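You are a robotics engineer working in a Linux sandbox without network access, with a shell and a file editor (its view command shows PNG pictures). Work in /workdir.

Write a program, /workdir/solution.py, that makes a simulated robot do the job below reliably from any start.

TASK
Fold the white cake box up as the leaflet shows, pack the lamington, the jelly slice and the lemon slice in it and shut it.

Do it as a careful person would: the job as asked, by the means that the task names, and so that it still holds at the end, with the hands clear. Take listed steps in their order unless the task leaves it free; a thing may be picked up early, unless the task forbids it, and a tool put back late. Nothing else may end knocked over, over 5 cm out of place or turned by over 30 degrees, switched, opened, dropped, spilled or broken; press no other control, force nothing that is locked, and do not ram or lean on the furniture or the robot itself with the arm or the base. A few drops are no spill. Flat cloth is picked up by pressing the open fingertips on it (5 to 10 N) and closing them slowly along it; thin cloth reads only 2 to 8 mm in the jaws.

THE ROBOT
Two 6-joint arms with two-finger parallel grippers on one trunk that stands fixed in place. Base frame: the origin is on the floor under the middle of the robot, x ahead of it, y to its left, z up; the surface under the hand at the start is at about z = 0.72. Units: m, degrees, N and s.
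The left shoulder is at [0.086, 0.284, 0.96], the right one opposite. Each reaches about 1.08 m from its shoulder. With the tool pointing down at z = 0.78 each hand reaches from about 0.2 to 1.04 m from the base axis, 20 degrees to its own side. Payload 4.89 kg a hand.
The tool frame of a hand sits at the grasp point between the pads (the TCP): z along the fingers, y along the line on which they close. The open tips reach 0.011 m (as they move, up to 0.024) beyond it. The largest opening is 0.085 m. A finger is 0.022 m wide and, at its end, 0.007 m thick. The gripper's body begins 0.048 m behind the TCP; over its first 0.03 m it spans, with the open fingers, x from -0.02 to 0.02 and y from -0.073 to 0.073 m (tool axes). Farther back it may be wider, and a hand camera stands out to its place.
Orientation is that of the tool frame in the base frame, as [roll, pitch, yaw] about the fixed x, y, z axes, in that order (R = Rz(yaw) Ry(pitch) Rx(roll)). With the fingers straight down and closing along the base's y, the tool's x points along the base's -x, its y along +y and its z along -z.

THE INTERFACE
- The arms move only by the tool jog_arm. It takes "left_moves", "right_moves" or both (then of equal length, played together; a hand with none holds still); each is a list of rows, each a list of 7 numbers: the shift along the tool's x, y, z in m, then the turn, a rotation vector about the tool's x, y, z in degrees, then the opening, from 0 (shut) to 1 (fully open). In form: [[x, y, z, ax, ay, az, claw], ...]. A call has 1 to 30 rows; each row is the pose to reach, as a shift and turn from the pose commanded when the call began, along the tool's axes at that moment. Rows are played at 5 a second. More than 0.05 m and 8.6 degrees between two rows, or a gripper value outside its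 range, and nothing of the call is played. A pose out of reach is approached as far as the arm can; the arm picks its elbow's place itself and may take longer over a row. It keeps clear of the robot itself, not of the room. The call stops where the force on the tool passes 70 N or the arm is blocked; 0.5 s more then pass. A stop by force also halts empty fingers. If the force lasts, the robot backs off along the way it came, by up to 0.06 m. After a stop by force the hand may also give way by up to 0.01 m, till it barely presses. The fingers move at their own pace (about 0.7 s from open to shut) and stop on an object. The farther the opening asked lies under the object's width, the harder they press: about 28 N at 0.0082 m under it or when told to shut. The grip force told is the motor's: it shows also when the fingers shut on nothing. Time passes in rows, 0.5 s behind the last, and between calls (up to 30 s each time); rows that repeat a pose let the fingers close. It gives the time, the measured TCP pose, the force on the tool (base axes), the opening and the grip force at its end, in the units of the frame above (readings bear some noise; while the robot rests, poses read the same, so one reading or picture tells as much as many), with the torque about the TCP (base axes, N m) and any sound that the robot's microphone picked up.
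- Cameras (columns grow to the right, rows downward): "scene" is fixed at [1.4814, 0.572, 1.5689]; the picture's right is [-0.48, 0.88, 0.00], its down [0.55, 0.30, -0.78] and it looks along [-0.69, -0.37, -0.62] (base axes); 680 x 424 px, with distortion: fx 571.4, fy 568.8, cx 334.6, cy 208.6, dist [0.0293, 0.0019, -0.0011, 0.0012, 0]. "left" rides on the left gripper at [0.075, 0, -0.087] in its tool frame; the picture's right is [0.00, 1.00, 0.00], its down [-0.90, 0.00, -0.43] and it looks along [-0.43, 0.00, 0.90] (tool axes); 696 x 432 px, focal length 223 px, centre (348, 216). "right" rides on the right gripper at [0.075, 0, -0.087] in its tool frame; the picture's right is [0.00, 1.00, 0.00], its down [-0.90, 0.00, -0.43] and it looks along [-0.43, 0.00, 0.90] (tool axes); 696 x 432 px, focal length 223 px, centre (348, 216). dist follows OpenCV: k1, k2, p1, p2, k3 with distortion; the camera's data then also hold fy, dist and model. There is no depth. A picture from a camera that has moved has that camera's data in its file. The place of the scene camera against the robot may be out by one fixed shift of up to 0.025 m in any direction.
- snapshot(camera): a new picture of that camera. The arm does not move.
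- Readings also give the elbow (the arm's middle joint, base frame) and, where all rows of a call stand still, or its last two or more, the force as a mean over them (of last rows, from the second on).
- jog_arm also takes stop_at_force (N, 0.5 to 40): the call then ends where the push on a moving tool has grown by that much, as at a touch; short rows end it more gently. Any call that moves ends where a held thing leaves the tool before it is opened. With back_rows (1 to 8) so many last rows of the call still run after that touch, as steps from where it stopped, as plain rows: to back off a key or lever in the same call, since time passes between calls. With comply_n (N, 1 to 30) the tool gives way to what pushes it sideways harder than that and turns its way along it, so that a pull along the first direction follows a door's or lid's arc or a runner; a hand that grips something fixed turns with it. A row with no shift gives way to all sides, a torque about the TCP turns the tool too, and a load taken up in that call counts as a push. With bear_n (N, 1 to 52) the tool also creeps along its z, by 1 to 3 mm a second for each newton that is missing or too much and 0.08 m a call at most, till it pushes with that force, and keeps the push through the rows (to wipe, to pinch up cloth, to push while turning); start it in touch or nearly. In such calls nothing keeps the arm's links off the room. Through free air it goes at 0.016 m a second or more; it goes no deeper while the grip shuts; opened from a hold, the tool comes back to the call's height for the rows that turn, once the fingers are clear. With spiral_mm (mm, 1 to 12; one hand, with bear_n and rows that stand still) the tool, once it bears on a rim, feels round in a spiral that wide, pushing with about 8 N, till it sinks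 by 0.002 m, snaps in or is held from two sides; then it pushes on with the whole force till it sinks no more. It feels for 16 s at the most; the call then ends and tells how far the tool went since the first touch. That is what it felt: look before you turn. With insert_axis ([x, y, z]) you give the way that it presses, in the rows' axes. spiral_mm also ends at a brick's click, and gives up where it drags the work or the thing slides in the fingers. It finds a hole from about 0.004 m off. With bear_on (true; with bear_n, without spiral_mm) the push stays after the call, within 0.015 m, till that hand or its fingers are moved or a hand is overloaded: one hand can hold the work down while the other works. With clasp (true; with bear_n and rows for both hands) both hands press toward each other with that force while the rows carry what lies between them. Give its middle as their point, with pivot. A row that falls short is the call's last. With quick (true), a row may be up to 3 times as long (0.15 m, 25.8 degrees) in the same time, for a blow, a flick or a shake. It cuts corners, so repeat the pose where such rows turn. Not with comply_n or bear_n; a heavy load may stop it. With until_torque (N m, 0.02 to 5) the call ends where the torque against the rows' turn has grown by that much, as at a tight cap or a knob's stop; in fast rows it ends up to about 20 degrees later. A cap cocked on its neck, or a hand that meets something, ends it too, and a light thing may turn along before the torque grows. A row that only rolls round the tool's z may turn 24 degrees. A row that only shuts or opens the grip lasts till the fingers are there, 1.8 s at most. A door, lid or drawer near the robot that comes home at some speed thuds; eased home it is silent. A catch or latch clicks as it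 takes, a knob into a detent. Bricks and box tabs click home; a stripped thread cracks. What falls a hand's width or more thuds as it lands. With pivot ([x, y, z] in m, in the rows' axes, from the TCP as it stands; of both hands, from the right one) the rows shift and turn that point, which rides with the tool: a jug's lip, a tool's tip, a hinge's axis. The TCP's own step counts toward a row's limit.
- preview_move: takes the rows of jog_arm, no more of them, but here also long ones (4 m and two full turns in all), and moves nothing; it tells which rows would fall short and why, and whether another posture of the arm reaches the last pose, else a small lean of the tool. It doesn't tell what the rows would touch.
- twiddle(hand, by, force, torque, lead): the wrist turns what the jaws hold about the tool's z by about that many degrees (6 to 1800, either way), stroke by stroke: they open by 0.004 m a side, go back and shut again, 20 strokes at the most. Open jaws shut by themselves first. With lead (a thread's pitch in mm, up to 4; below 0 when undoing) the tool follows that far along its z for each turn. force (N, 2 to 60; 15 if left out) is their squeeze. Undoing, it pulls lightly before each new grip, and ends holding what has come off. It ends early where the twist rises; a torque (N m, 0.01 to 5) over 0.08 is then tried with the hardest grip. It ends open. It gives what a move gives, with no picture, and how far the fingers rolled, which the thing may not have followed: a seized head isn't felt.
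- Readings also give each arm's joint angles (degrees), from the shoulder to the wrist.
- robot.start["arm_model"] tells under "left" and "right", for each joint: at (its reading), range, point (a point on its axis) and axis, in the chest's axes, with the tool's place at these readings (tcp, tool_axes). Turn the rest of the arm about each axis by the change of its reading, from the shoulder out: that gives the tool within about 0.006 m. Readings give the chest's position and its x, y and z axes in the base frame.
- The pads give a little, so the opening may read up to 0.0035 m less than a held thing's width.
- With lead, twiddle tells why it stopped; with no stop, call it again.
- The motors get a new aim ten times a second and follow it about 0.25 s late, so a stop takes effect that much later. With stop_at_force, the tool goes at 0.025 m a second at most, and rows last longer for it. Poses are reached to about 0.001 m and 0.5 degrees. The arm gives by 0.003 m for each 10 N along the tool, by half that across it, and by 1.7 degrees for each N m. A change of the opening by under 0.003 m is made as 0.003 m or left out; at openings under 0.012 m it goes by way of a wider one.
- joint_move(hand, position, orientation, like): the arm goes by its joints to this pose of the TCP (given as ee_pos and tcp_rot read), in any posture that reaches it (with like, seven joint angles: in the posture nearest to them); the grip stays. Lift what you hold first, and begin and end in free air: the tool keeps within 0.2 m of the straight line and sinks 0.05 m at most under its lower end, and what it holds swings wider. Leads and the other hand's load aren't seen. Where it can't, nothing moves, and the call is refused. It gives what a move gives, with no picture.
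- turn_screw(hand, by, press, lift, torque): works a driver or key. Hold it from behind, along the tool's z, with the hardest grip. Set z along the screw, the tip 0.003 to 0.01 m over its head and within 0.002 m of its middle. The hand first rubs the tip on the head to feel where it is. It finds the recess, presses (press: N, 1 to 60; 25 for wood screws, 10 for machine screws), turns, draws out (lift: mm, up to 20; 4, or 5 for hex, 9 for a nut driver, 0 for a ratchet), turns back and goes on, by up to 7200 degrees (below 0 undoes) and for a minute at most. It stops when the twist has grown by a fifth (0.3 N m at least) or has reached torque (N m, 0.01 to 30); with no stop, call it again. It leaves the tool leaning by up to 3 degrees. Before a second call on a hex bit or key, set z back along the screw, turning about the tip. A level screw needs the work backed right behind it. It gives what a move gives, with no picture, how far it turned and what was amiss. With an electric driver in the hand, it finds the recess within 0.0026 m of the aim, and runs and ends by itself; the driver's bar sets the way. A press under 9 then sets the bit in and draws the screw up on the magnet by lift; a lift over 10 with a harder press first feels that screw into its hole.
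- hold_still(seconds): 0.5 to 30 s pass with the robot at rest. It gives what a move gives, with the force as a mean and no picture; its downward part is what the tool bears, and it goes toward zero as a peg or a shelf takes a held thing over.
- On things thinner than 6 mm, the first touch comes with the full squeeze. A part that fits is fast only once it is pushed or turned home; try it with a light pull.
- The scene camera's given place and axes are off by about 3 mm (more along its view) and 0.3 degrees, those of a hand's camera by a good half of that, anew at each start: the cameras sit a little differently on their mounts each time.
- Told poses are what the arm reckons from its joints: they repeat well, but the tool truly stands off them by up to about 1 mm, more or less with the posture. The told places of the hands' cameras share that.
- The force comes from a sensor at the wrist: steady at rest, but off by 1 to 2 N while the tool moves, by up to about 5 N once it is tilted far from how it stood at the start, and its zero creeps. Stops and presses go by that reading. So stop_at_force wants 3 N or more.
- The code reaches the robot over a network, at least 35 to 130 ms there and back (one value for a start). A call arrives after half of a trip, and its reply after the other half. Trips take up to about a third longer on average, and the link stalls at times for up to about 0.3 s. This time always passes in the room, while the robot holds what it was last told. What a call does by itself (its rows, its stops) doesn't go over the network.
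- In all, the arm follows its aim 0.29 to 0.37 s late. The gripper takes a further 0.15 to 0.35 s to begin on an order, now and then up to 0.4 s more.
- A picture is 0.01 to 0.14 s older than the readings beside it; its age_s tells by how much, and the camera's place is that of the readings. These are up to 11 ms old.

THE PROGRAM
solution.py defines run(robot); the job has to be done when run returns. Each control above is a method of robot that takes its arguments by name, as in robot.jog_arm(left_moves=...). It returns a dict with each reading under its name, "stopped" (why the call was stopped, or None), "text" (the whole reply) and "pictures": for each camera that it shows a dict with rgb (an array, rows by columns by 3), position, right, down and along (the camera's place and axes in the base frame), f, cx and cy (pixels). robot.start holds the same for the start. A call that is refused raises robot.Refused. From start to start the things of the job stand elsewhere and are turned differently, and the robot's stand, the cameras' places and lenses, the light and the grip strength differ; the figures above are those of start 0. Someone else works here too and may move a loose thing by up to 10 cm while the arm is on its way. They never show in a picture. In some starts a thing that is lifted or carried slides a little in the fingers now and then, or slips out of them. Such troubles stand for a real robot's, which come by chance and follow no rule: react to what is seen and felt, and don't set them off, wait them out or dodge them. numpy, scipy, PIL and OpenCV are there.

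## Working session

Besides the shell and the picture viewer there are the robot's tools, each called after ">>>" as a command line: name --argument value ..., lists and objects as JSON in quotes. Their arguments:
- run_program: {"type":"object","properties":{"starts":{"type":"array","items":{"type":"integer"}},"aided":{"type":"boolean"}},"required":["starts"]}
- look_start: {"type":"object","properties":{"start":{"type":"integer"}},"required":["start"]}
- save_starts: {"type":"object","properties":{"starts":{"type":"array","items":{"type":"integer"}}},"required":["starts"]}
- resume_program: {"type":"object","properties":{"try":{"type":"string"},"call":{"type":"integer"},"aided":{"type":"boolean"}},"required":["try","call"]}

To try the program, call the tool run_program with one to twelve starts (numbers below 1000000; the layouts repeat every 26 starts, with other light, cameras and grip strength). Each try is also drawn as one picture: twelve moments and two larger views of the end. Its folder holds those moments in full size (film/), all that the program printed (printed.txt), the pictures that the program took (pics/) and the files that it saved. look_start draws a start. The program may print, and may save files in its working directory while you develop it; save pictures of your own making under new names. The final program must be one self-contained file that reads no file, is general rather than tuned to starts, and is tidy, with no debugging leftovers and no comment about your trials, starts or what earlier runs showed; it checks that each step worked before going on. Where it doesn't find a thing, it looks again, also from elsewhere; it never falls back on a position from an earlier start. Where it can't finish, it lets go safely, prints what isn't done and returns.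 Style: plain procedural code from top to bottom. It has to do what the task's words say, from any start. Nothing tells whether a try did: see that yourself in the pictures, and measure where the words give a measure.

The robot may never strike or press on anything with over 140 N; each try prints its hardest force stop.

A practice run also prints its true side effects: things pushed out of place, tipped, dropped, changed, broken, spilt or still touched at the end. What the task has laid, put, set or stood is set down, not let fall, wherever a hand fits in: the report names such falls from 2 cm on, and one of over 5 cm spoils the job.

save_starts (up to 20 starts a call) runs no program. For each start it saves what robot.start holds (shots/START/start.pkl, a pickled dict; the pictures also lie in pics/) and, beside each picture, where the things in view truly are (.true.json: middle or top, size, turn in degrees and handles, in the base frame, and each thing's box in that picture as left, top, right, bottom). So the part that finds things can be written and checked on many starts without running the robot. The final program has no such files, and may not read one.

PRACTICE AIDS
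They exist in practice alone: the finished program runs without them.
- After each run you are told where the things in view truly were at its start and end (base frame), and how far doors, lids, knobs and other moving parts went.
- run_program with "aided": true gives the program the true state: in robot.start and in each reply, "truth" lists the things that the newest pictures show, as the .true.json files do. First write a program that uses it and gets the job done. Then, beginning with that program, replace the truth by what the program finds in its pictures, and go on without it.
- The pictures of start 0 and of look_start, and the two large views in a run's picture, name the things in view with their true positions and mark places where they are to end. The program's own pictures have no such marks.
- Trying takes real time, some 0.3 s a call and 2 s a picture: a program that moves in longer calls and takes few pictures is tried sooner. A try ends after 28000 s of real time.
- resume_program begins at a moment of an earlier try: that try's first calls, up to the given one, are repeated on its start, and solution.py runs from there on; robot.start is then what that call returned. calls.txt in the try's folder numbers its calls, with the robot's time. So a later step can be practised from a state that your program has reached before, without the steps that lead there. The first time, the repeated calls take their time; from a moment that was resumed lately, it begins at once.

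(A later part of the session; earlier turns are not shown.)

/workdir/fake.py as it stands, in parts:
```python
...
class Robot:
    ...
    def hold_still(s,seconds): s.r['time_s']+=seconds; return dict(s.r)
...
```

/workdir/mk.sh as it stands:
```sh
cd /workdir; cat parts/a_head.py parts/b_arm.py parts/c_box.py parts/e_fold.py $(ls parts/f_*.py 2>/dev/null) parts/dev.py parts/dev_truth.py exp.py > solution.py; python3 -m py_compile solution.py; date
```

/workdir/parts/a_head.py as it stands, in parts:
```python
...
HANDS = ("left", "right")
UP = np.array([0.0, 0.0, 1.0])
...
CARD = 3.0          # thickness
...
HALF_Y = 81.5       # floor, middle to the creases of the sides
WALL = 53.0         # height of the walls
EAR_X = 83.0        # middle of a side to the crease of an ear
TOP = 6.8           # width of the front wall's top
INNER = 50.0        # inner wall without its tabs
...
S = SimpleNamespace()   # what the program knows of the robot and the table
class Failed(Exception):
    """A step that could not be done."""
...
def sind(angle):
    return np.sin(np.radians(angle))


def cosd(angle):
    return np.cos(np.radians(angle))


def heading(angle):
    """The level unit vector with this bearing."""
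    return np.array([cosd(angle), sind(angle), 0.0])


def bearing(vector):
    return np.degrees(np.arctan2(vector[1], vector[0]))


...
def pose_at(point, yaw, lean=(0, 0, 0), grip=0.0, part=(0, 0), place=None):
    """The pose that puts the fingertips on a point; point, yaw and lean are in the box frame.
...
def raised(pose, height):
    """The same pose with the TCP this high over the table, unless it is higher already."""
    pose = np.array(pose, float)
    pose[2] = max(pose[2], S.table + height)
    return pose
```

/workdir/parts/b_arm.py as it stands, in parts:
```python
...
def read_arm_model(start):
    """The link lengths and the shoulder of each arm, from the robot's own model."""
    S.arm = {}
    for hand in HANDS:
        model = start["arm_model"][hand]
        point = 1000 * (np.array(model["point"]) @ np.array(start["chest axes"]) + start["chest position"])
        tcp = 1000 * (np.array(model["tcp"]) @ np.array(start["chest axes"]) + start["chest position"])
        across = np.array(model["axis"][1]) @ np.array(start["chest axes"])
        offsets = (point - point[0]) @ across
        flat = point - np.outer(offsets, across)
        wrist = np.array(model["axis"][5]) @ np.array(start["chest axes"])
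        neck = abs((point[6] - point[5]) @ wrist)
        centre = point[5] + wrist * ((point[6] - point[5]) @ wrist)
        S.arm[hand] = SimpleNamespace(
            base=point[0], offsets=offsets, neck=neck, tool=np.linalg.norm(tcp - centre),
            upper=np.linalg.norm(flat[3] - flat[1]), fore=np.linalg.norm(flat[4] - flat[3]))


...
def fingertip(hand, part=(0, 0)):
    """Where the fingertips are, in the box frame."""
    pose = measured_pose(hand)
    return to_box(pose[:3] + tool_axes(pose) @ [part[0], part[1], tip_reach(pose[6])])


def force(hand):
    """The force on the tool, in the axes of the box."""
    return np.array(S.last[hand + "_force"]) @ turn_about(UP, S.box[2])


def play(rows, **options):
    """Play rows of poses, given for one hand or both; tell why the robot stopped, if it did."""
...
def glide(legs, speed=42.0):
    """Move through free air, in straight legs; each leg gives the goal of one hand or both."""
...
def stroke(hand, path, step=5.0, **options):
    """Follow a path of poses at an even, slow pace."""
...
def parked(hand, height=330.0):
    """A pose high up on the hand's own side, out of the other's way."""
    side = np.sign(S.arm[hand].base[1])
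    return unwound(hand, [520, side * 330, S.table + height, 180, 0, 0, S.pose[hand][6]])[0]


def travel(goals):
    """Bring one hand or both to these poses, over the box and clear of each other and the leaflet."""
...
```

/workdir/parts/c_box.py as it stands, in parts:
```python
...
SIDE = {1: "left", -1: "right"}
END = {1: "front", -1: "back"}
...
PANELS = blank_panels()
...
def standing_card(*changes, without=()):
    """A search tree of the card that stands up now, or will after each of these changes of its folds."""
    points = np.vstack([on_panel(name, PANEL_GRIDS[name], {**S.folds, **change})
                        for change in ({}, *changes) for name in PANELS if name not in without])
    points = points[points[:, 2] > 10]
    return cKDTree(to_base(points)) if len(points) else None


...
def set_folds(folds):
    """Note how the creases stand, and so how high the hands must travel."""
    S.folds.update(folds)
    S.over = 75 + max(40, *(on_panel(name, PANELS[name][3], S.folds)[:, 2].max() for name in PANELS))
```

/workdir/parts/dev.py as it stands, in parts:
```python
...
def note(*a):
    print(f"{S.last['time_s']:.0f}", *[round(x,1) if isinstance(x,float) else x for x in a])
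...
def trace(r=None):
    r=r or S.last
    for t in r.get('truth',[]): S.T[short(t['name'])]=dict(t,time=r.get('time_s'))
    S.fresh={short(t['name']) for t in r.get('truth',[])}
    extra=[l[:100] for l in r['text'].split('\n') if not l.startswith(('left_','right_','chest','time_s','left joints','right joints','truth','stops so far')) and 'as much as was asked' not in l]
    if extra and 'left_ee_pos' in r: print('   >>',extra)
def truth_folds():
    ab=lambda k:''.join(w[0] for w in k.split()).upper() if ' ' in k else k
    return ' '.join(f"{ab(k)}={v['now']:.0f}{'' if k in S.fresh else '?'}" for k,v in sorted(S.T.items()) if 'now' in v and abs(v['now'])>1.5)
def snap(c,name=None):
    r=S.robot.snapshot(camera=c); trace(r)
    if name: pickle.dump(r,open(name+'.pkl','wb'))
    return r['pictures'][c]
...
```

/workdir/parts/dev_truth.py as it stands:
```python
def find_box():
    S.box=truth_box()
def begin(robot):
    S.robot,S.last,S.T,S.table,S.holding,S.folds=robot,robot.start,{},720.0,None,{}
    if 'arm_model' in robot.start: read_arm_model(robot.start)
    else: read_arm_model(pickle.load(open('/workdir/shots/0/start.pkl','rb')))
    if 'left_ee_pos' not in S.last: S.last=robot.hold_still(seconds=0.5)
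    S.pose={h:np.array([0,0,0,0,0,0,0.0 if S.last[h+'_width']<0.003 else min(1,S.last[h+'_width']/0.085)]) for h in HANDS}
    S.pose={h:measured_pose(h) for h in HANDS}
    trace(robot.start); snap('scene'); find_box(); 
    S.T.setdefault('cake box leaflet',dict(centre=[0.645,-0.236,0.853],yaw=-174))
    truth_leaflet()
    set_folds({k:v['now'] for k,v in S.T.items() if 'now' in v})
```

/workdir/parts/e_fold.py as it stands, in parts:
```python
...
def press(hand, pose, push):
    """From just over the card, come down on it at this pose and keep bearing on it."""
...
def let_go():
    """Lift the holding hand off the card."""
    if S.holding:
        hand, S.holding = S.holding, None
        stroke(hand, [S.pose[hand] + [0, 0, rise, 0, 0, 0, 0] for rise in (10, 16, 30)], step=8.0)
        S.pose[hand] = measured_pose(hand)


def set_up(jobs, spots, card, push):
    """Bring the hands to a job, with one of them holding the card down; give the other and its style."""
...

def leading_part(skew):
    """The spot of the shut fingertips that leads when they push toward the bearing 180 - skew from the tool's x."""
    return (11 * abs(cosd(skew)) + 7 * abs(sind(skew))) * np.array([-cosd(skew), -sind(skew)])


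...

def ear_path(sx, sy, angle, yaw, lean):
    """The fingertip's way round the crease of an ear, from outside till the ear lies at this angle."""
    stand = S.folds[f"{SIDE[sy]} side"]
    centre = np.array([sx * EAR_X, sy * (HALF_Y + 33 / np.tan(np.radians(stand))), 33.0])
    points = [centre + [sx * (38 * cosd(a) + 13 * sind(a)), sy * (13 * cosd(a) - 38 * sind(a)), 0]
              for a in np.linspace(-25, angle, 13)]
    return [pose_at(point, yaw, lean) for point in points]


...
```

View /workdir/runs/012_start0/film.png

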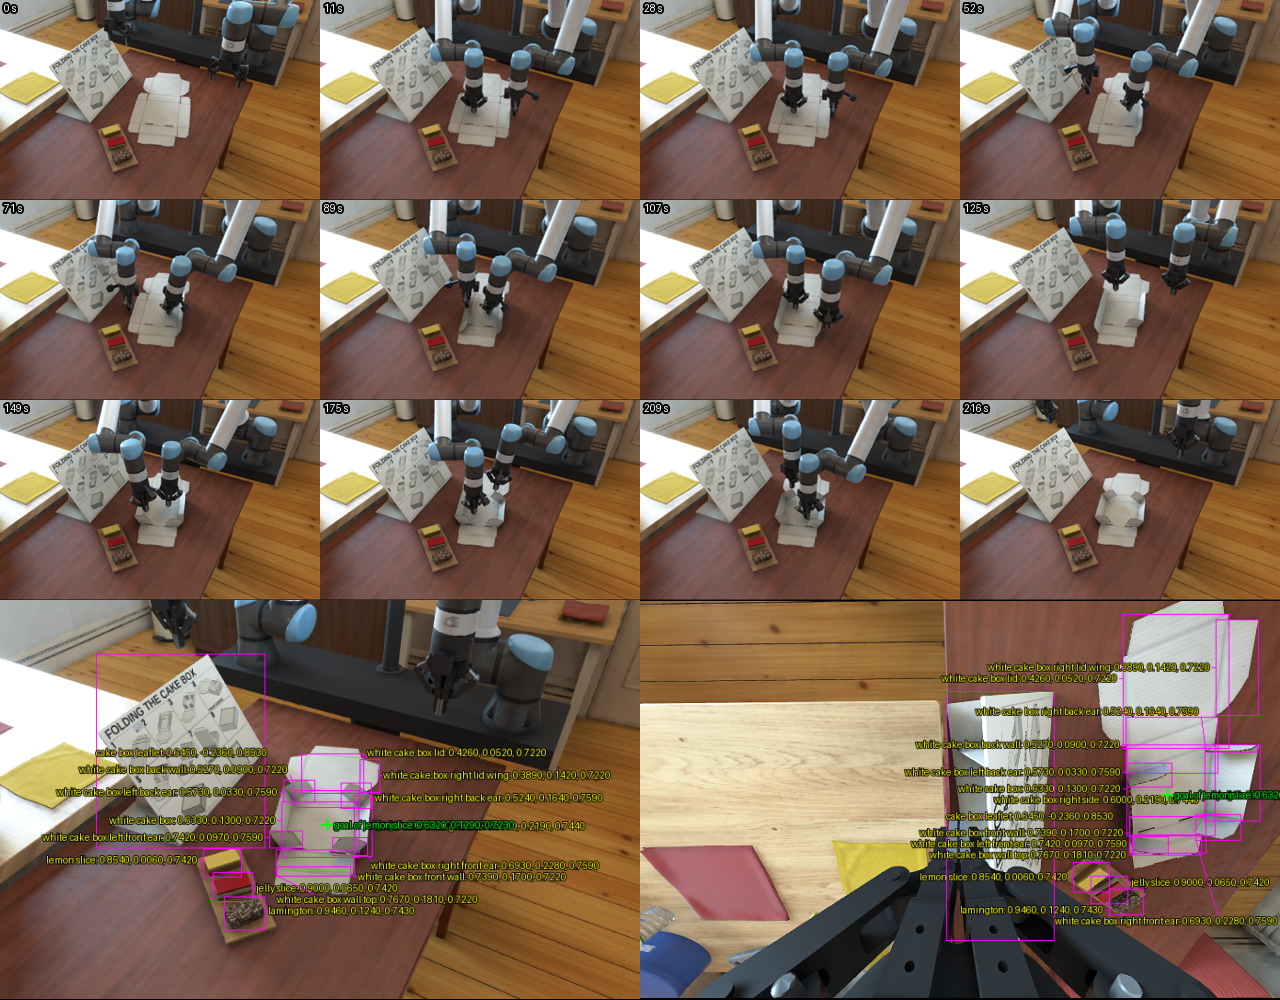

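```bash
cd /workdir && python3 - <<'E'
from PIL import Image
import glob
f=sorted(glob.glob('runs/012_start0/pics/*.png'))[-1]
im=Image.open(f).crop((280,120,480,330)).resize((1000,1050),Image.LANCZOS); im.save('tmp/m.png')
E
cat runs/012_start0/calls.txt | tail -5; ls runs/012_start0
```

```text
87 208.7 s jog_arm
88 210.3 s jog_arm
89 210.3 s snapshot
90 215.6 s jog_arm
91 215.6 s snapshot
calls.txt
film
film.png
pics
printed.txt
solution.py
```

View /workdir/tmp/m.png

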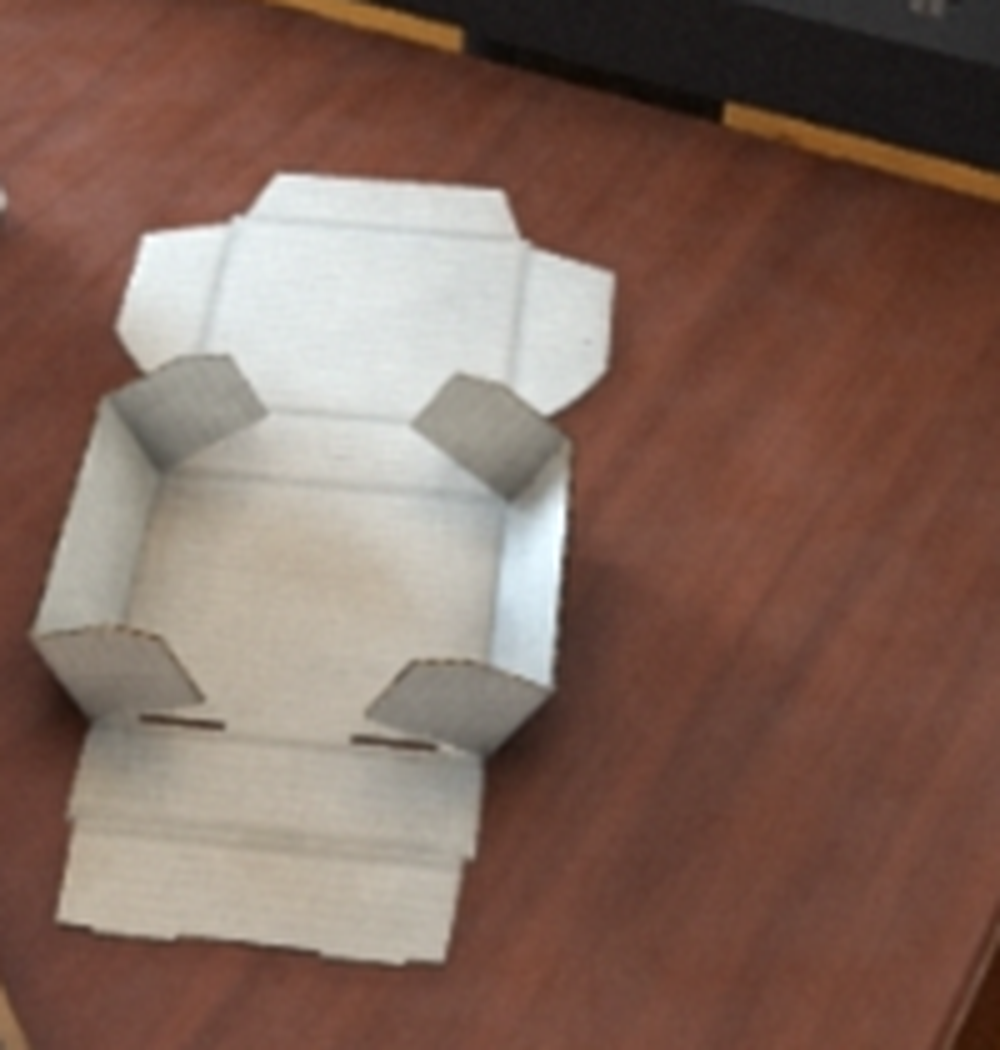

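```bash
cd /workdir && cat > exp.py <<'E'
def run(robot):
    begin(robot)
    name='left side'; _,crease,outward,_=PANELS[name]; width=WALL; out=heading(outward)
    hand='left'
    def P(kind,d,h):
        p=np.array([*crease,0.0])+d*out+h*UP
        if kind=='narrow': return pose_at(p,outward,part=(-11,0))
        if kind=='back': return pose_at(p,outward+90,part=(0,-7))
        if kind=='pad':
            return pose_at(p,outward+90,3*out,grip=0.8,part=(0,34))
    def tip(kind):
        return fingertip(hand,{'narrow':(-11,0),'back':(0,-7),'pad':(0,34)}[kind])
    hold=pose_at((0,-50,CARD+2),270,12*heading(270))
    travel({'right':hold+[0,0,20,0,0,0,0],'left':raised(P('narrow',60,9),S.over)})
    press('right',hold,45)
    for kind,tests in (('narrow',[(10,3),(17,3),(17,9),(25,3)]),('pad',[(6,3),(10,3),(15,3)]),('back',[(10,3),(17,3)])):
        glide([{hand:raised(S.pose[hand],50)},{hand:raised(P(kind,width+6,9),50)},{hand:P(kind,width+6,9)}])
        stroke(hand,[P(kind,width+6,-5)],step=2.0,stop_at_force=3)
        low=tip(kind)[2]+0.3
        note(kind,'table',tip(kind),force(hand))
        stroke(hand,[P(kind,width+6,low+0.5)]); stroke(hand,[P(kind,width+6,low)]); rest=force(hand)
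        note(' rest',tip(kind),rest)
        for N,step in tests:
            find_box()
            reach=width-1.5
            for _ in range(5):
                stroke(hand,[P(kind,reach,low)]*2,step=2.5)
                missing=N-(force(hand)-rest)@out
                if abs(missing)<1.0: break
                reach-=np.clip(missing/3.3,-3,3.5)
            note(' N',N,step,'reach',reach-width,'tip',tip(kind),'F',force(hand)-rest)
            for a0,a1 in ((0,9),):
                stroke(hand,[P(kind,reach-(width-2)*(1-cosd(a)),low+width*sind(a)) for a in (a1,)],step=step)
                note('    up',a1,'tip',tip(kind),'F',force(hand)-rest,S.T[name]['now'])
            S.last=robot.hold_still(seconds=1.0); trace()
            note('    1s','tip',tip(kind),'F',force(hand)-rest,S.T[name]['now'])
            stroke(hand,[P(kind,width+6,low+8),P(kind,width+6,low)])
            note('    off',S.T[name]['now'])
    let_go()
E
sh mk.sh && python3 fake.py 0 | tail -3
```

```text
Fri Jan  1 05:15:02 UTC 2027
116     1s tip [  0.  114.9   9.2] F [0. 0. 0.] -0.0
118     off -0.0
start 0 calls 80 sim 119.99999999999996 cpu 0.10214614868164062
```

>>> run_program --starts '[0]' --aided true

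```text
start 0: the program ran to its end; ended at 111 s after 77 calls; force stops 0; side effects: none; picture: runs/013_start0/film.png
truly, at the start (base frame, m): white cake box middle [0.63, 0.129, 0.721], turned 111.0 degrees; lamington middle [0.946, 0.124, 0.743], turned 146.0 degrees; white cake box inside top [0.628, 0.129, 0.723], turned 111.0 degrees; jelly slice middle [0.9, 0.065, 0.742], turned 139.0 degrees; lemon slice middle [0.854, 0.006, 0.742], turned 144.0 degrees; cake box leaflet middle [0.645, -0.236, 0.853], turned -174.0 degrees; white cake box right front ear middle [0.697, 0.27, 0.721], turned to -0.0 degrees (shut 90.0, open 0.0); white cake box right side middle [0.592, 0.231, 0.721], turned to -0.0 degrees (shut 90.0, open 0.0); white cake box left back ear middle [0.563, -0.011, 0.721], turned to 0.0 degrees (shut 90.0, open 0.0); white cake box left lid wing middle [0.454, -0.041, 0.721], turned to 0.0 degrees (shut 90.0, open 0.0); white cake box right back ear middle [0.487, 0.191, 0.721], turned to 0.0 degrees (shut 90.0, open 0.0); white cake box left side middle [0.668, 0.028, 0.721], turned to -0.0 degrees (shut 90.0, open 0.0); white cake box lid middle [0.423, 0.051, 0.721], turned to 0.0 degrees (shut 90.0, open 0.0); white cake box front wall middle [0.736, 0.169, 0.721], turned to -0.0 degrees (shut 90.0, open 0.0); white cake box back wall middle [0.524, 0.089, 0.721], turned to -0.0 degrees (shut 90.0, open 0.0); white cake box wall top middle [0.764, 0.18, 0.721], turned to -0.0 degrees (shut 90.0, open 0.0)
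truly, at the end (base frame, m): white cake box middle [0.631, 0.129, 0.722], turned 111.0 degrees; lamington middle [0.946, 0.124, 0.743], turned 146.0 degrees; white cake box inside top [0.629, 0.128, 0.723], turned 111.0 degrees; jelly slice middle [0.9, 0.065, 0.742], turned 139.0 degrees; lemon slice middle [0.854, 0.006, 0.742], turned 144.0 degrees; white cake box right side middle [0.592, 0.23, 0.722], turned to 0.0 degrees (shut 90.0, open 0.0); white cake box left side middle [0.67, 0.028, 0.722], turned to 0.0 degrees (shut 90.0, open 0.0); white cake box right front ear middle [0.697, 0.27, 0.722], turned to 0.0 degrees (shut 90.0, open 0.0); white cake box right back ear middle [0.487, 0.189, 0.722], turned to 0.0 degrees (shut 90.0, open 0.0); white cake box left back ear middle [0.565, -0.012, 0.722], turned to 0.0 degrees (shut 90.0, open 0.0); white cake box back wall middle [0.525, 0.088, 0.722], turned to 0.0 degrees (shut 90.0, open 0.0); white cake box left front ear middle [0.775, 0.069, 0.722], turned to 0.0 degrees (shut 90.0, open 0.0); white cake box front wall middle [0.737, 0.17, 0.722], turned to 0.0 degrees (shut 90.0, open 0.0); white cake box wall top middle [0.765, 0.18, 0.722], turned to -0.0 degrees (shut 90.0, open 0.0); white cake box inner wall middle [0.792, 0.191, 0.722], turned to -0.0 degrees (shut 90.0, open 0.0); white cake box lid middle [0.425, 0.049, 0.721], turned to -0.0 degrees (shut 90.0, open 0.0)
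truly, parts that move: white cake box right front ear turns from 90 (shut) to 0 (open) degrees: -0 at the start, -0 to -0 on the way, 0 at the end; white cake box right side turns from 90 (shut) to 0 (open) degrees: -0 at the start, -0 to 9.3 on the way, 0 at the end; white cake box left back ear turns from 90 (shut) to 0 (open) degrees: 0 at the start, 0 to 0 on the way, 0 at the end; white cake box left lid wing turns from 90 (shut) to 0 (open) degrees: 0 at the start, 0 to 0 on the way, 0 at the end; white cake box right back ear turns from 90 (shut) to 0 (open) degrees: 0 at the start, 0 to 0 on the way, 0 at the end; white cake box left side turns from 90 (shut) to 0 (open) degrees: -0 at the start, -0 to -0 on the way, 0 at the end; white cake box lid turns from 90 (shut) to 0 (open) degrees: 0 at the start, 0 to 0 on the way, -0 at the end; white cake box front wall turns from 90 (shut) to 0 (open) degrees: -0 at the start, -0 to -0 on the way, 0 at the end
14 narrow table [ -0.2 141.1   0.1] [-0.5 -0.4  1.6]
16  rest [  0.3 140.5   0.8] [-0.5  0.7  0.6]
21  N 10 3 reach -3.2 tip [ -0.1 134.1   0.5] F [-1.4 10.7  2.3]
22     up 9 tip [ -0.3 133.5   7.2] F [ 1.9  9.  -2.2] 7.4
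23     1s tip [ -0.3 133.4   7.2] F [ 1.3  8.8 -2.4] 7.4
25     off 0.3
29  N 17 3 reach -6.0 tip [ -0.  134.   -0.1] F [ 0.1 16.5  3.2]
30     up 9 tip [ -0.  133.2   7. ] F [ 0.9 13.9 -1.8] 8.0
32     1s tip [ -0.1 133.    7. ] F [ 0.5 13.6 -1.5] 8.0
33     off 0.3
37  N 17 9 reach -6.2 tip [  0.2 134.4   0. ] F [-0.1 16.2  2. ]
38     up 9 tip [  0.1 133.6   6.4] F [ 0.7 15.7 -1.6] 7.3
39     1s tip [  0.1 133.5   6.7] F [ 0.4 14.8 -1.5] 7.6
41     off -0.0
46  N 25 3 reach -9.3 tip [  0.2 133.2  -0. ] F [ 1.3 25.1  3.8]
47     up 9 tip [  0.2 132.3   7.1] F [-0.9 20.5 -1. ] 7.7
49     1s tip [  0.4 132.    7.1] F [-0.8 19.9 -0.7] 7.7
51     off 0.7
58 pad table [  0.6 140.3   0.5] [-0.6 -0.5  1.5]
59  rest [ -0.8 140.2   1.2] [0.2 0.2 0. ]
63  N 6 3 reach -2.8 tip [ -0.8 133.2   0.7] F [-1.1  5.1 -0.6]
64     up 9 tip [ -0.7 132.3   8.5] F [-0.9  6.5 -2.5] 9.2
66     1s tip [ -0.7 132.3   8.5] F [-0.6  6.5 -2.6] 9.2
67     off 0.1
72  N 10 3 reach -4.3 tip [ -0.5 132.9   0.8] F [ 0.8  9.6 -1.1]
73     up 9 tip [ -0.8 132.4   8.7] F [ 1.6  8.7 -2. ] 9.3
75     1s tip [ -0.9 132.3   8.6] F [-0.8  8.9 -1.1] 9.2
76     off 0.1
80  N 15 3 reach -6.3 tip [ -0.8 132.3   0.9] F [ 0.5 14.3 -0.3]
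81     up 9 tip [ -0.9 131.5   8.4] F [ 1.  14.1 -1.6] 9.2
83     1s tip [ -1.  131.4   8.3] F [ 1.2 13.8 -1.4] 9.2
84     off 0.0
89 back table [ -0.1 140.    0. ] [-0.1  0.   1.5]
90  rest [ -0.3 140.5   0.6] [-0.3  0.1 -0.1]
95  N 10 3 reach -5.2 tip [ -0.4 132.4   0. ] F [-0.6 10.4 -0.1]
96     up 9 tip [ -0.2 132.    7.3] F [-0.4 10.3 -1.5] 8.1
98     1s tip [ -0.3 131.9   7.3] F [-0.7 10.1 -1.4] 8.1
100     off 0.0
105  N 17 3 reach -8.8 tip [ -0.2 131.5  -0. ] F [-0.6 16.7  0.6]
106     up 9 tip [ -0.3 130.8   8. ] F [-1.  16.3 -0.6] 8.8
107     1s tip [ -0.3 130.8   8. ] F [-1.6 16.1 -0.2] 8.8
109     off 0.0
```

```bash
cd /workdir
python3 - <<'E'
import pickle,numpy as np
s=pickle.load(open('/workdir/shots/0/start.pkl','rb'))
d={k:s[k] for k in ('arm_model','chest axes','chest position')}
def conv(o):
    if isinstance(o,dict): return {k:conv(v) for k,v in o.items()}
    if isinstance(o,(list,tuple,np.ndarray)): return [conv(v) for v in o]
    return float(o) if not isinstance(o,str) else o
open('/workdir/parts/dev_model.py','w').write('DEV_START='+repr(conv(d))+'\n')
E
sed -i "s#read_arm_model(pickle.load(open('/workdir/shots/0/start.pkl','rb')))#read_arm_model(DEV_START)#" parts/dev_truth.py
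sed -i 's#parts/dev.py #parts/dev.py parts/dev_model.py #' mk.sh
python3 - <<'E'
import re
s=open('/workdir/parts/e_fold.py').read()
a=s.index('def leading_part'); b=s.index('def ear_path')
new='''JAW = 85.0          # the widest opening
FINGER = 7.0        # thickness of a fingertip
LIFT_GAP, LIFT_LEAN = 38.0, 5.5


def crease_poses(name, skew):
    """A maker of poses for work across the crease of a panel, with the fingers closing across it.

    It takes the distance out from the crease, the height, and which spot of the fingertips is to be there:
    the "back" or the "pad" of the inner finger, or the "outer" finger's pad.
    """
    _, crease, outward, _ = PANELS[name]

    def pose(distance, height, spot="back", gap=0.0, lean=0.0):
        offset = {"back": -gap / 2 - FINGER, "pad": -gap / 2, "outer": gap / 2}[spot]
        return pose_at(np.array([*crease, height]) + distance * heading(outward), outward + skew,
                       lean * heading(outward), gap / JAW, (0, offset * sind(skew)))
    return pose


def lift_path(pose, width):
    """The first and the last pose of lifting an edge."""
    return [pose(width + 6, 9, "outer", LIFT_GAP, LIFT_LEAN), pose(width * 0.75, width * 0.6, "outer", LIFT_GAP, LIFT_LEAN)]


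def lift_edge(hand, name, width, skew, angle=36.0, squeeze=12.0):
    """Press a pad on the cut edge of a flat panel and lift it by friction, till its crease takes a set."""
    pose, out = crease_poses(name, skew), heading(PANELS[name][2])

    def pad(distance, height):
        return pose(distance, height, "outer", LIFT_GAP, LIFT_LEAN)

    glide([{hand: pad(width + 6, 9)}])
    if not stroke(hand, [pad(width + 6, -5)], step=2.0, stop_at_force=3):
        raise Failed("no table under the lifting hand")
    low = fingertip(hand, (0, LIFT_GAP / 2 * sind(skew)))[2] + 0.5
    rest = force(hand) @ out
    reach = width - 3.0
    for _ in range(4):
        stroke(hand, [pad(reach, low)] * 2, step=2.5)
        missing = squeeze - (force(hand) @ out - rest)
        if abs(missing) < 2.0:
            break
        reach -= np.clip(missing / 2.6, -3, 4)
    note("  edge", low, reach - width, force(hand))
    arc = [(reach - (width - 1) * (1 - cosd(a)), low + width * sind(a)) for a in np.linspace(0, angle, 7)]
    stroke(hand, [pad(*point) for point in arc], step=3.5)
    held = force(hand) @ out - rest > 4.0
    note("  lifted", held, force(hand), truth_folds())
    stroke(hand, [pad(arc[-1][0] + 7, arc[-1][1] + 1), pad(width + 7, arc[-1][1] + 3)], step=8.0)
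    return held


def push_points(width, angle):
    """The way of a fingertip that takes a panel under its lifted edge and pushes it over to this angle."""
    rise = [(width * cosd(a) + 1.5 * sind(a) - np.interp(a, [10, 35, 60], [2.0, 2.5, 1.0]),
             max(1.5, 1.5 + width * sind(a) - np.interp(a, [10, 30], [9, 13]))) for a in (10, 20, 30, 40, 50, 60, 75)]
    radius = width - 11
    over = [(radius * cosd(a) + 1.5 * sind(a), 1.5 + radius * sind(a) - 1.5 * cosd(a))
            for a in np.linspace(90, angle, int((angle - 90) / 12) + 2)]
    return [(width + 7, 1.5), *rise, *over]


def push_path(pose, width, angle, lean):
    points = push_points(width, angle)
    return [pose(*point, lean=tilt) for point, tilt in zip(points, np.minimum(np.arange(len(points)) * 3.0, lean))]


def get_under(hand, name, width, skew):
    """Lift the edge of a flat panel and bring the shut fingers down to the table beside it."""
    for _ in range(3):
        if lift_edge(hand, name, width, skew):
            break
    pose = crease_poses(name, skew)
    glide([{hand: pose(width + 9, 32)}, {hand: pose(width + 8, 5)}], speed=14.0)


def fold_flat_panel(name, width, angle, spots):
    """Raise a panel that lies on the table and bend it past upright, so that it stays standing."""
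    def jobs():
        return [(0.1 * abs(lean - 10), (skew, lean), [*lift_path(pose, width), *push_path(pose, width, angle, lean)])
                for skew in (90, -90) for pose in [crease_poses(name, skew)] for lean in (0, 10, 20)]

    hand, (skew, lean) = set_up(jobs, spots, standing_card({name: 90}, {name: angle}), 30)
    get_under(hand, name, width, skew)
    pose = crease_poses(name, skew)
    path = push_path(pose, width, angle, lean)
    stroke(hand, path)
    note("  pushed", force(hand), truth_folds())
    stroke(hand, [*path[:7:-1], pose(width * 0.6 + 8, width - 8, lean=lean), pose(width * 0.6 + 8, width + 20, lean=lean)], step=12.0)
    let_go()
    set_folds({name: angle / 2})
    note(name, truth_folds())


def roll_paths(skew):
    """The way of the fingers that raise the front wall, turn the inner wall over and pinch it home."""
    pose, length = crease_poses("front wall", skew), WALL + TOP + INNER
    rise = [pose(length + 7, 1.5), pose(length - 3, 1.5), pose(length - 6, 8)]
    rise += [pose(length * cosd(a) - 3 - 9 * sind(a), length * sind(a) - 9 + 4 * cosd(a)) for a in (15, 25, 35, 45, 55, 65, 75)]
    rise += [pose(-2, 96)]
    over = [pose(-3 - 42 * sind(a), WALL + 3 + 42 * cosd(a), gap=gap) for a, gap in ((15, 15), (30, 35), (45, 55), (60, 62), (75, 62))]
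    over += [pose(-40, WALL + 5, "pad", 62)]
    down = [pose(-8 - 38 * cosd(a), WALL + 3 - 38 * sind(a), "pad", gap) for a, gap in ((15, 60), (30, 52), (45, 40), (60, 29), (75, 19), (85, 12))]
    return rise, over, down


def roll_front_wall():
    def jobs():
        return [(0, skew, [*lift_path(crease_poses("inner wall", skew), INNER), *itertools.chain(*roll_paths(skew))])
                for skew in (90, -90)]

    hand, skew = set_up(jobs, [(0, -50, 0), (2, -35, 0), (1, -45, 20), (1, -45, -20)], standing_card(), 30)
    get_under(hand, "inner wall", INNER, skew)
    rise, over, down = roll_paths(skew)
    for part in (rise[:5], rise[5:8], rise[8:], over[:2], over[2:4], over[4:], down[:1], down[1:2], down[2:3], down[3:4], down[4:5], down[5:]):
        stroke(hand, part, step=5.0)
        snap("scene")
        note("  roll", fingertip(hand), force(hand), S.last[hand + "_width"], truth_folds())
    pose = crease_poses("front wall", skew)
    squeeze = pose(-3.4, 16, "pad", 0.0)
    play({hand: [squeeze] * 5})
    note("  pinch", fingertip(hand), force(hand), S.last[hand + "_width"], truth_folds())
    play({hand: [pose(-3.4 - 15, 16, "pad", 30.0)] * 4})
    note("  open", truth_folds())
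    stroke(hand, [pose(-3.4 - 15, 75, "pad", 30.0)], step=12)
    let_go()
    note("front", truth_folds())


'''
open('/workdir/parts/e_fold.py','w').write(s[:a]+new+s[b:])
E
cat > exp.py <<'E'
def run(robot):
    begin(robot)
    note(truth_folds())
    roll_front_wall()
    travel({h:parked(h) for h in HANDS}); snap('scene'); note(truth_folds())
E
sh mk.sh && python3 fake.py 0 | tail -30
```

```text
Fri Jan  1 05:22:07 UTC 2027
0 
0 choice 23 left 90 hold [-54.  -4.  29.] 225.0 [ -5. -11.]
16   edge 1.1 -19.0 [0. 0. 0.]
20   lifted False [0. 0. 0.] 
29   edge 1.1 -19.0 [0. 0. 0.]
32   lifted False [0. 0. 0.] 
41   edge 1.1 -19.0 [0. 0. 0.]
45   lifted False [0. 0. 0.] 
52   roll [186.2   0.   41. ] [0. 0. 0.] 0.0 
55   roll [146.1   0.   83.2] [0. 0. 0.] 0.0 
58   roll [91.5 -0.  96. ] [0. 0. 0.] 0.0 
59   roll [87.   0.  92.4] [0. 0. 0.] 0.0 
60   roll [85.1  0.  77. ] [0. 0. 0.] 0.1 
62   roll [77.5 -0.  58. ] [0. 0. 0.] 0.1 
63   roll [71.8 -0.  46.2] [0. 0. 0.] 0.1 
64   roll [71.6 -0.  37. ] [0. 0. 0.] 0.1 
65   roll [71.6  0.  29.1] [0. 0. 0.] 0.0 
66   roll [74.   0.  23.1] [0. 0. 0.] 0.0 
67   roll [78.2  0.  19.3] [0. 0. 0.] 0.0 
67   roll [81.2  0.  18.1] [0. 0. 0.] 0.0 
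69   pinch [83.1  0.  16. ] [0. 0. 0.] 0.0 
70   open 
73 front 
77 
start 0 calls 46 sim 77.4 cpu 0.3008384704589844
```

```bash
cd /workdir && sed -i 's/((15, 15), (30, 35), (45, 55), (60, 62), (75, 62))/((15, 15), (30, 35), (45, 55), (60, 68), (75, 70))/; s/pose(-40, WALL + 5, "pad", 62)/pose(-40, WALL + 5, "pad", 70)/; s/((15, 60), (30, 52), (45, 40)/((15, 68), (30, 55), (45, 40)/' parts/e_fold.py && sh mk.sh
```

```text
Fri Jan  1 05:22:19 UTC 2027
```

>>> resume_program --try "012_start0" --call 91 --aided true

```text
start 0: the program crashed; ended at 261 s after 33 calls; force stops 0; side effects: cake box is still touched; cake box front is still touched; cake box inner is still touched; picture: runs/014_start0/film.png
truly, at the start (base frame, m): white cake box middle [0.63, 0.129, 0.721], turned 111.0 degrees; lamington middle [0.946, 0.124, 0.743], turned 146.0 degrees; white cake box inside top [0.628, 0.129, 0.723], turned 111.0 degrees; jelly slice middle [0.9, 0.065, 0.742], turned 139.0 degrees; lemon slice middle [0.854, 0.006, 0.742], turned 144.0 degrees; cake box leaflet middle [0.645, -0.236, 0.853], turned -174.0 degrees; white cake box right front ear middle [0.697, 0.27, 0.721], turned to -0.0 degrees (shut 90.0, open 0.0); white cake box right side middle [0.592, 0.231, 0.721], turned to -0.0 degrees (shut 90.0, open 0.0); white cake box left back ear middle [0.563, -0.011, 0.721], turned to 0.0 degrees (shut 90.0, open 0.0); white cake box left lid wing middle [0.454, -0.041, 0.721], turned to 0.0 degrees (shut 90.0, open 0.0); white cake box right back ear middle [0.487, 0.191, 0.721], turned to 0.0 degrees (shut 90.0, open 0.0); white cake box left side middle [0.668, 0.028, 0.721], turned to -0.0 degrees (shut 90.0, open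 0.0); white cake box lid middle [0.423, 0.051, 0.721], turned to 0.0 degrees (shut 90.0, open 0.0); white cake box front wall middle [0.736, 0.169, 0.721], turned to -0.0 degrees (shut 90.0, open 0.0); white cake box back wall middle [0.524, 0.089, 0.721], turned to -0.0 degrees (shut 90.0, open 0.0); white cake box wall top middle [0.764, 0.18, 0.721], turned to -0.0 degrees (shut 90.0, open 0.0)
truly, at the end (base frame, m): white cake box middle [0.634, 0.131, 0.721], turned 111.0 degrees; lamington middle [0.946, 0.124, 0.743], turned 146.0 degrees; white cake box inside top [0.633, 0.13, 0.723], turned 111.0 degrees; jelly slice middle [0.9, 0.065, 0.742], turned 139.0 degrees; lemon slice middle [0.854, 0.006, 0.742], turned 144.0 degrees; white cake box wall top middle [0.715, 0.161, 0.777], turned to 49.7 degrees (shut 90.0, open 0.0); white cake box inner wall middle [0.689, 0.151, 0.784], turned to 32.1 degrees (shut 90.0, open 0.0); white cake box front wall middle [0.717, 0.162, 0.748], turned to 87.4 degrees (shut 90.0, open 0.0); white cake box back wall middle [0.528, 0.091, 0.721], turned to 0.0 degrees (shut 90.0, open 0.0); white cake box left front ear middle [0.722, 0.093, 0.755], turned to 120.3 degrees (shut 90.0, open 0.0); white cake box right front ear middle [0.675, 0.217, 0.755], turned to 120.7 degrees (shut 90.0, open 0.0); white cake box left back ear middle [0.572, 0.04, 0.756], turned to 75.9 degrees (shut 90.0, open 0.0); white cake box right back ear middle [0.527, 0.159, 0.756], turned to 75.6 degrees (shut 90.0, open 0.0); white cake box left side middle [0.666, 0.046, 0.747], turned to 70.5 degrees (shut 90.0, open 0.0); white cake box right side middle [0.602, 0.216, 0.747], turned to 70.2 degrees (shut 90.0, open 0.0); white cake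 box lid middle [0.427, 0.053, 0.721], turned to -0.0 degrees (shut 90.0, open 0.0)
truly, parts that move: white cake box right front ear turns from 90 (shut) to 0 (open) degrees: -0 at the start, -0 to 150 on the way, 120.7 at the end; white cake box right side turns from 90 (shut) to 0 (open) degrees: -0 at the start, -0 to 132.4 on the way, 70.2 at the end; white cake box left back ear turns from 90 (shut) to 0 (open) degrees: 0 at the start, 0 to 148.9 on the way, 75.9 at the end; white cake box left lid wing turns from 90 (shut) to 0 (open) degrees: 0 at the start, 0 to 0 on the way, 0 at the end; white cake box right back ear turns from 90 (shut) to 0 (open) degrees: 0 at the start, 0 to 147.8 on the way, 75.6 at the end; white cake box left side turns from 90 (shut) to 0 (open) degrees: -0 at the start, -0 to 133.2 on the way, 70.5 at the end; white cake box lid turns from 90 (shut) to 0 (open) degrees: 0 at the start, 0 to 0 on the way, -0 at the end; white cake box front wall turns from 90 (shut) to 0 (open) degrees: -0 at the start, -0 to 101.7 on the way, 87.4 at the end
   >> ['taken']
216 LBE=76 LFE=76 LS=59 RBE=76 RFE=76
216 choice 23 left 90 hold [-54.  -4.  29.] 225.0 [ -5. -11.]
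232   edge 1.6 -5.2 [10.7  0.4 -0.5]
235   lifted True [9.2 0.8 2.3] FW=2 IW=15 LBE=76 LFE=76 LS=59 RBE=76 RFE=76 RS=61 WT=18
243   roll [189.8   0.1  41.8] [ 6.2 -0.2  1.2] 0.0 FW=9 IW=13 LBE=76 LFE=76 LS=59 RBE=76 RFE=76 RS=61 WT=18
246   roll [147.7   0.2  83.2] [2.9 0.5 1.1] 0.0 FW=33 IW=14 LBE=76 LFE=76 LS=59 RBE=76 RFE=76 RS=61 WT=36
250   roll [92.3 -0.  96.4] [1.2 1.2 2.7] 0.0 FW=66 IW=12 LBE=76 LFE=76 LS=59 RBE=76 RFE=76 RS=61 WT=40
251   roll [87.9 -0.  93.6] [0.4 0.5 3.9] 0.0 FW=81 IW=12 LBE=76 LFE=92 LS=59 RBE=76 RFE=92 RS=61 WT=39
253   roll [89.  -0.3 77.6] [ 0.6 -0.1  3.3] 0.1 FW=100 IW=9 LBE=76 LFE=121 LS=63 RBE=76 RFE=120 RS=64 WT=34
254   roll [80.8 -0.7 63.3] [-3.6  1.  12.8] 0.1 FW=102 IW=15 LBE=76 LFE=136 LS=69 RBE=76 RFE=136 RS=69 WT=48
256   roll [75.7 -0.1 46.9] [-0.9  0.7  4.7] 0.1 FW=100 IW=12 LBE=76 LFE=130 LS=68 RBE=76 RFE=130 RS=68 WT=47
257   roll [73.  -1.  39.5] [-2.   2.1  9. ] 0.1 FW=98 IW=14 LBE=76 LFE=126 LS=69 RBE=76 RFE=126 RS=69 WT=48
259   roll [71.6 -0.8 33.8] [-3.7  0.4 12.1] 0.0 FW=90 IW=19 LBE=76 LFE=124 LS=71 RBE=76 RFE=124 RS=71 WT=58
260   roll [71.7 -0.9 30.3] [-9.7  3.5 17.7] 0.1 FW=90 IW=27 LBE=76 LFE=124 LS=71 RBE=76 RFE=124 RS=71 WT=52
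   >> ['stopped in row 2 (left hand): the held thing left the tool; the commanded pose is now the measured o']
Traceback (most recent call last):
  File "solution.py", line 736, in run
    roll_front_wall()
    ~~~~~~~~~~~~~~~^^
  File "solution.py", line 640, in roll_front_wall
    stroke(hand, part, step=5.0)
    ~~~~~~^^^^^^^^^^^^^^^^^^^^^^
  File "solution.py", line 305, in stroke
    raise Failed("a hand was stopped at work: " + stopped)
<run_path>.Failed: a hand was stopped at work: stopped in row 2 (left hand): the held thing left the tool; the commanded pose is now the measured one
```

```bash
cd /workdir && cat > crop.py <<'E'
import sys,glob
from PIL import Image, ImageDraw
d=sorted(glob.glob('runs/*'))[-1] if sys.argv[1]=='last' else sorted(glob.glob(f'runs/{sys.argv[1]}*'))[-1]
fs=[f for f in sorted(glob.glob(d+'/pics/*.png')) if not f.split('/')[-1].startswith('000')]
if sys.argv[2]!='all': fs=eval('fs['+sys.argv[2]+']') if ':' in sys.argv[2] else [fs[int(i)] for i in sys.argv[2].split(',')]
box=tuple(int(v) for v in sys.argv[3].split(',')); sc=float(sys.argv[4]); w,h=int((box[2]-box[0])*sc),int((box[3]-box[1])*sc)
nc=max(1,min(len(fs),1400//w))
W=Image.new('RGB',(w*nc,h*((len(fs)+nc-1)//nc)))
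for k,f in enumerate(fs):
    im=Image.open(f).convert('RGB').crop(box).resize((w,h),Image.LANCZOS); ImageDraw.Draw(im).text((4,4),f.split('/')[-1],fill=(0,255,0))
    W.paste(im,((k%nc)*w,(k//nc)*h))
W.save('tmp/m.png'); print(d,len(fs))
E
python3 crop.py last -8: 300,180,440,320 2.5; cat runs/014_start0/calls.txt | tail -22
```

```text
runs/014_start0 8
103 240.0 s jog_arm
104 243.4 s jog_arm
105 243.5 s snapshot
106 246.5 s jog_arm
107 246.6 s snapshot
108 249.7 s jog_arm
109 249.7 s snapshot
110 250.9 s jog_arm
111 251.0 s snapshot
112 252.6 s jog_arm
113 252.7 s snapshot
114 254.3 s jog_arm
115 254.4 s snapshot
116 256.2 s jog_arm
117 256.3 s snapshot
118 257.3 s jog_arm
119 257.4 s snapshot
120 259.0 s jog_arm
121 259.1 s snapshot
122 260.1 s jog_arm
123 260.1 s snapshot
124 261.4 s jog_arm
```

View /workdir/tmp/m.png

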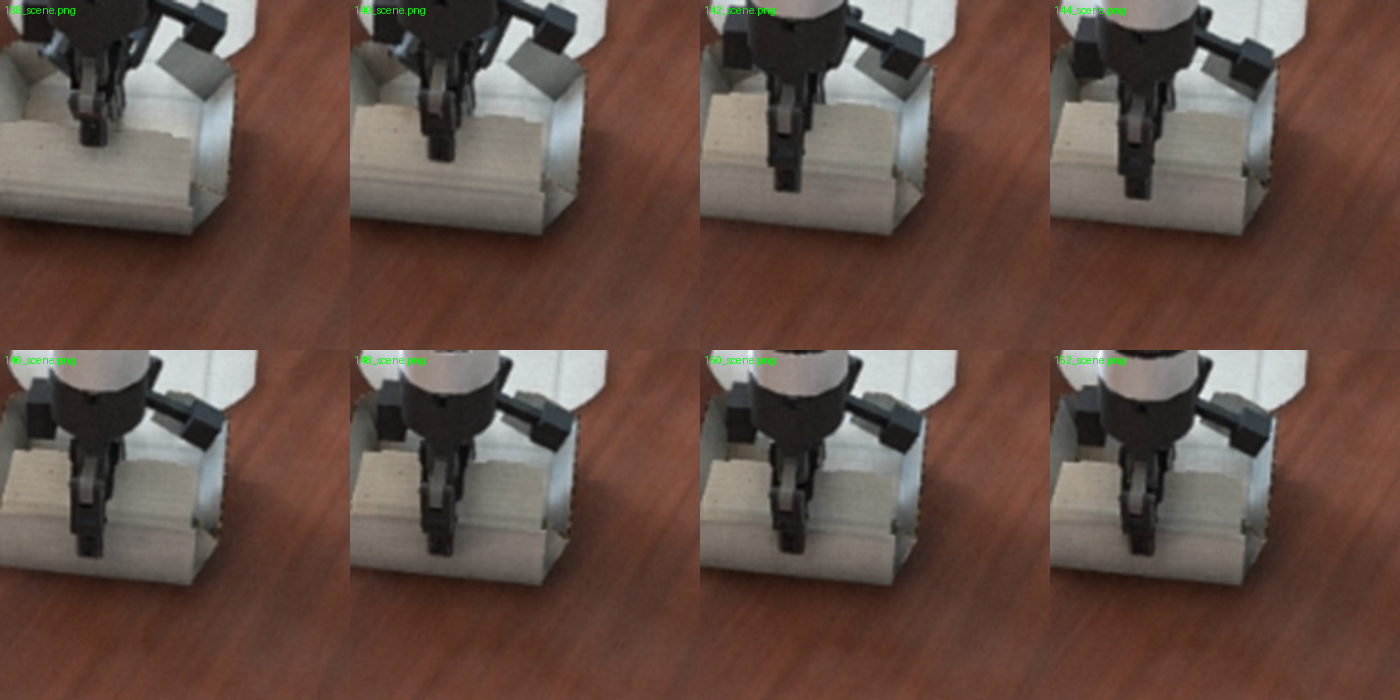

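```bash
cd /workdir
python3 - <<'E'
s=open('/workdir/parts/e_fold.py').read()
a=s.index('def ear_path')
new='''def ear_path(sx, sy, start, angle, yaw, lean):
    """The fingertip's way round the crease of an ear, from outside till the ear lies at this angle."""
    stand = S.folds[f"{SIDE[sy]} side"]
    centre = np.array([sx * EAR_X, sy * (HALF_Y + 20 / np.tan(np.radians(stand))), 20.0])
    path = []
    for a in np.linspace(start, angle, 15):
        along, ahead = np.array([sx * cosd(a), -sy * sind(a), 0]), np.array([-sx * sind(a), -sy * cosd(a), 0])
        skew = bearing(ahead) - yaw
        path.append(pose_at(centre + 39 * along - (CARD / 2 + 11 * abs(cosd(skew)) + FINGER * abs(sind(skew))) * ahead, yaw, lean))
    return path


def fold_ear(sx, sy, angle=168):
    name = f"{SIDE[sy]} {END[sx]} ear"
    start = S.folds[name] - 25

    def jobs():
        leans = [(1, np.zeros(3)), (0, 6 * heading(-sy * 90)), (2, 10 * heading(90 - sx * 90))]
        return [(cost, (yaw, lean), ear_path(sx, sy, start, angle, yaw, lean)) for yaw in range(0, 360, 45) for cost, lean in leans]

    spots = [(0, -sx * 30, -sy * 30), (0, -sx * 40, 0), (0, 0, -sy * 35), (0, -sx * 45, -sy * 40)]
    hand, style = set_up(jobs, spots, standing_card({name: 90}), 15)
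    path = ear_path(sx, sy, start, angle, *style)
    glide([{hand: path[0]}])
    stroke(hand, path[:9], step=7.0)
    note("  ear mid", force(hand), truth_folds())
    stroke(hand, path[9:], step=7.0)
    note("  ear", force(hand), truth_folds())
    stroke(hand, [*path[-2:-6:-1], raised(path[-6], 110)], step=10.0)
    let_go()
    set_folds({name: angle / 2})
    note(name, truth_folds())
'''
open('/workdir/parts/e_fold.py','w').write(s[:a]+new)
E
cat > exp.py <<'E'
def run(robot):
    begin(robot)
    name='left side'; width=WALL
    def jobs():
        return [(0.1 * abs(lean - 10), (skew, lean), [*lift_path(pose, width), *push_path(pose, width, 168, lean)])
                for skew in (90, -90) for pose in [crease_poses(name, skew)] for lean in (0, 10, 20)]
    hand, (skew, lean) = set_up(jobs, [(0,0,-45),(2,0,-30)], standing_card({name: 90}, {name: 168}), 30)
    get_under(hand, name, width, skew)
    pose = crease_poses(name, skew)
    path=push_path(pose,width,125,lean); stroke(hand,path)
    note('125',force(hand),truth_folds())
    stroke(hand,[*path[:6:-1],pose(45,42,lean=lean)],step=12); note(' off',force(hand),truth_folds())
    stroke(hand,path[7:],step=8); note('125',force(hand),truth_folds())
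    S.last=robot.hold_still(seconds=8); trace(); note('125 held',force(hand),truth_folds())
    stroke(hand,[*path[:6:-1],pose(45,42,lean=lean)],step=12); note(' off',force(hand),truth_folds())
    for ang in (150,168):
        path=push_path(pose,width,ang,lean); stroke(hand,path[7:],step=8); note(ang,force(hand),truth_folds())
        stroke(hand,[*path[:7:-1],pose(25,42,lean=lean)],step=12); note(' off',force(hand),truth_folds())
    stroke(hand,[pose(25,80,lean=lean)],step=12); let_go()
    set_folds({k:v['now'] for k,v in S.T.items() if 'now' in v})
    fold_flat_panel('right side',WALL,168,[(0,0,45),(2,0,30)])
    snap('scene')
    set_folds({k:v['now'] for k,v in S.T.items() if 'now' in v})
    for sx,sy in ((1,1),(1,-1),(-1,1),(-1,-1)):
        fold_ear(sx,sy)
        snap('scene')
    travel({h:parked(h) for h in HANDS}); snap('scene'); note(truth_folds())
E
sh mk.sh && python3 fake.py 0 | grep -i 'choice\|start\|Err'
```

```text
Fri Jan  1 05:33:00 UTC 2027
0 choice 24 left (90, 20) hold [  0. -45.  27.] 270.0 [0. 0.]
85 choice 21 right (-90, 0) hold [ 6. 51. 30.] 45.0 [ 9. 20.]/workdir/solution.py:657: RuntimeWarning: divide by zero encountered in scalar divide
  centre = np.array([sx * EAR_X, sy * (HALF_Y + 20 / np.tan(np.radians(stand))), 20.0])
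/workdir/solution.py:71: RuntimeWarning: invalid value encountered in matmul
  return np.asarray(points, float) @ turn_about(UP, yaw).T + [x, y, S.table]
/workdir/solution.py:216: RuntimeWarning: invalid value encountered in subtract
  count = int(np.ceil(max(np.linalg.norm(b[:3] - a[:3]) / step, np.linalg.norm(b[3:6] - a[3:6]) / turn, 1)))
Traceback (most recent call last):
  File "/workdir/fake.py", line 28, in <module>
    t=time.time(); r=Robot(n); m.run(r); print('start',n,'calls',r.calls,'sim',r.r['time_s'],'cpu',time.time()-t)
                               ~~~~~^^^
  File "/workdir/solution.py", line 761, in run
    fold_ear(sx,sy)
    ~~~~~~~~^^^^^^^
  File "/workdir/solution.py", line 675, in fold_ear
    hand, style = set_up(jobs, spots, standing_card({name: 90}), 15)
                  ~~~~~~^^^^^^^^^^^^^^^^^^^^^^^^^^^^^^^^^^^^^^^^^^^^
  File "/workdir/solution.py", line 516, in set_up
    worker, style, path, hold = choose_hands(jobs(), spots, card)
                                ~~~~~~~~~~~~^^^^^^^^^^^^^^^^^^^^^
  File "/workdir/solution.py", line 482, in choose_hands
    key_poses = filled([raised(path[0], S.over), *path], 40, 30)
  File "/workdir/solution.py", line 216, in filled
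    count = int(np.ceil(max(np.linalg.norm(b[:3] - a[:3]) / step, np.linalg.norm(b[3:6] - a[3:6]) / turn, 1)))
ValueError: cannot convert float NaN to integer
```

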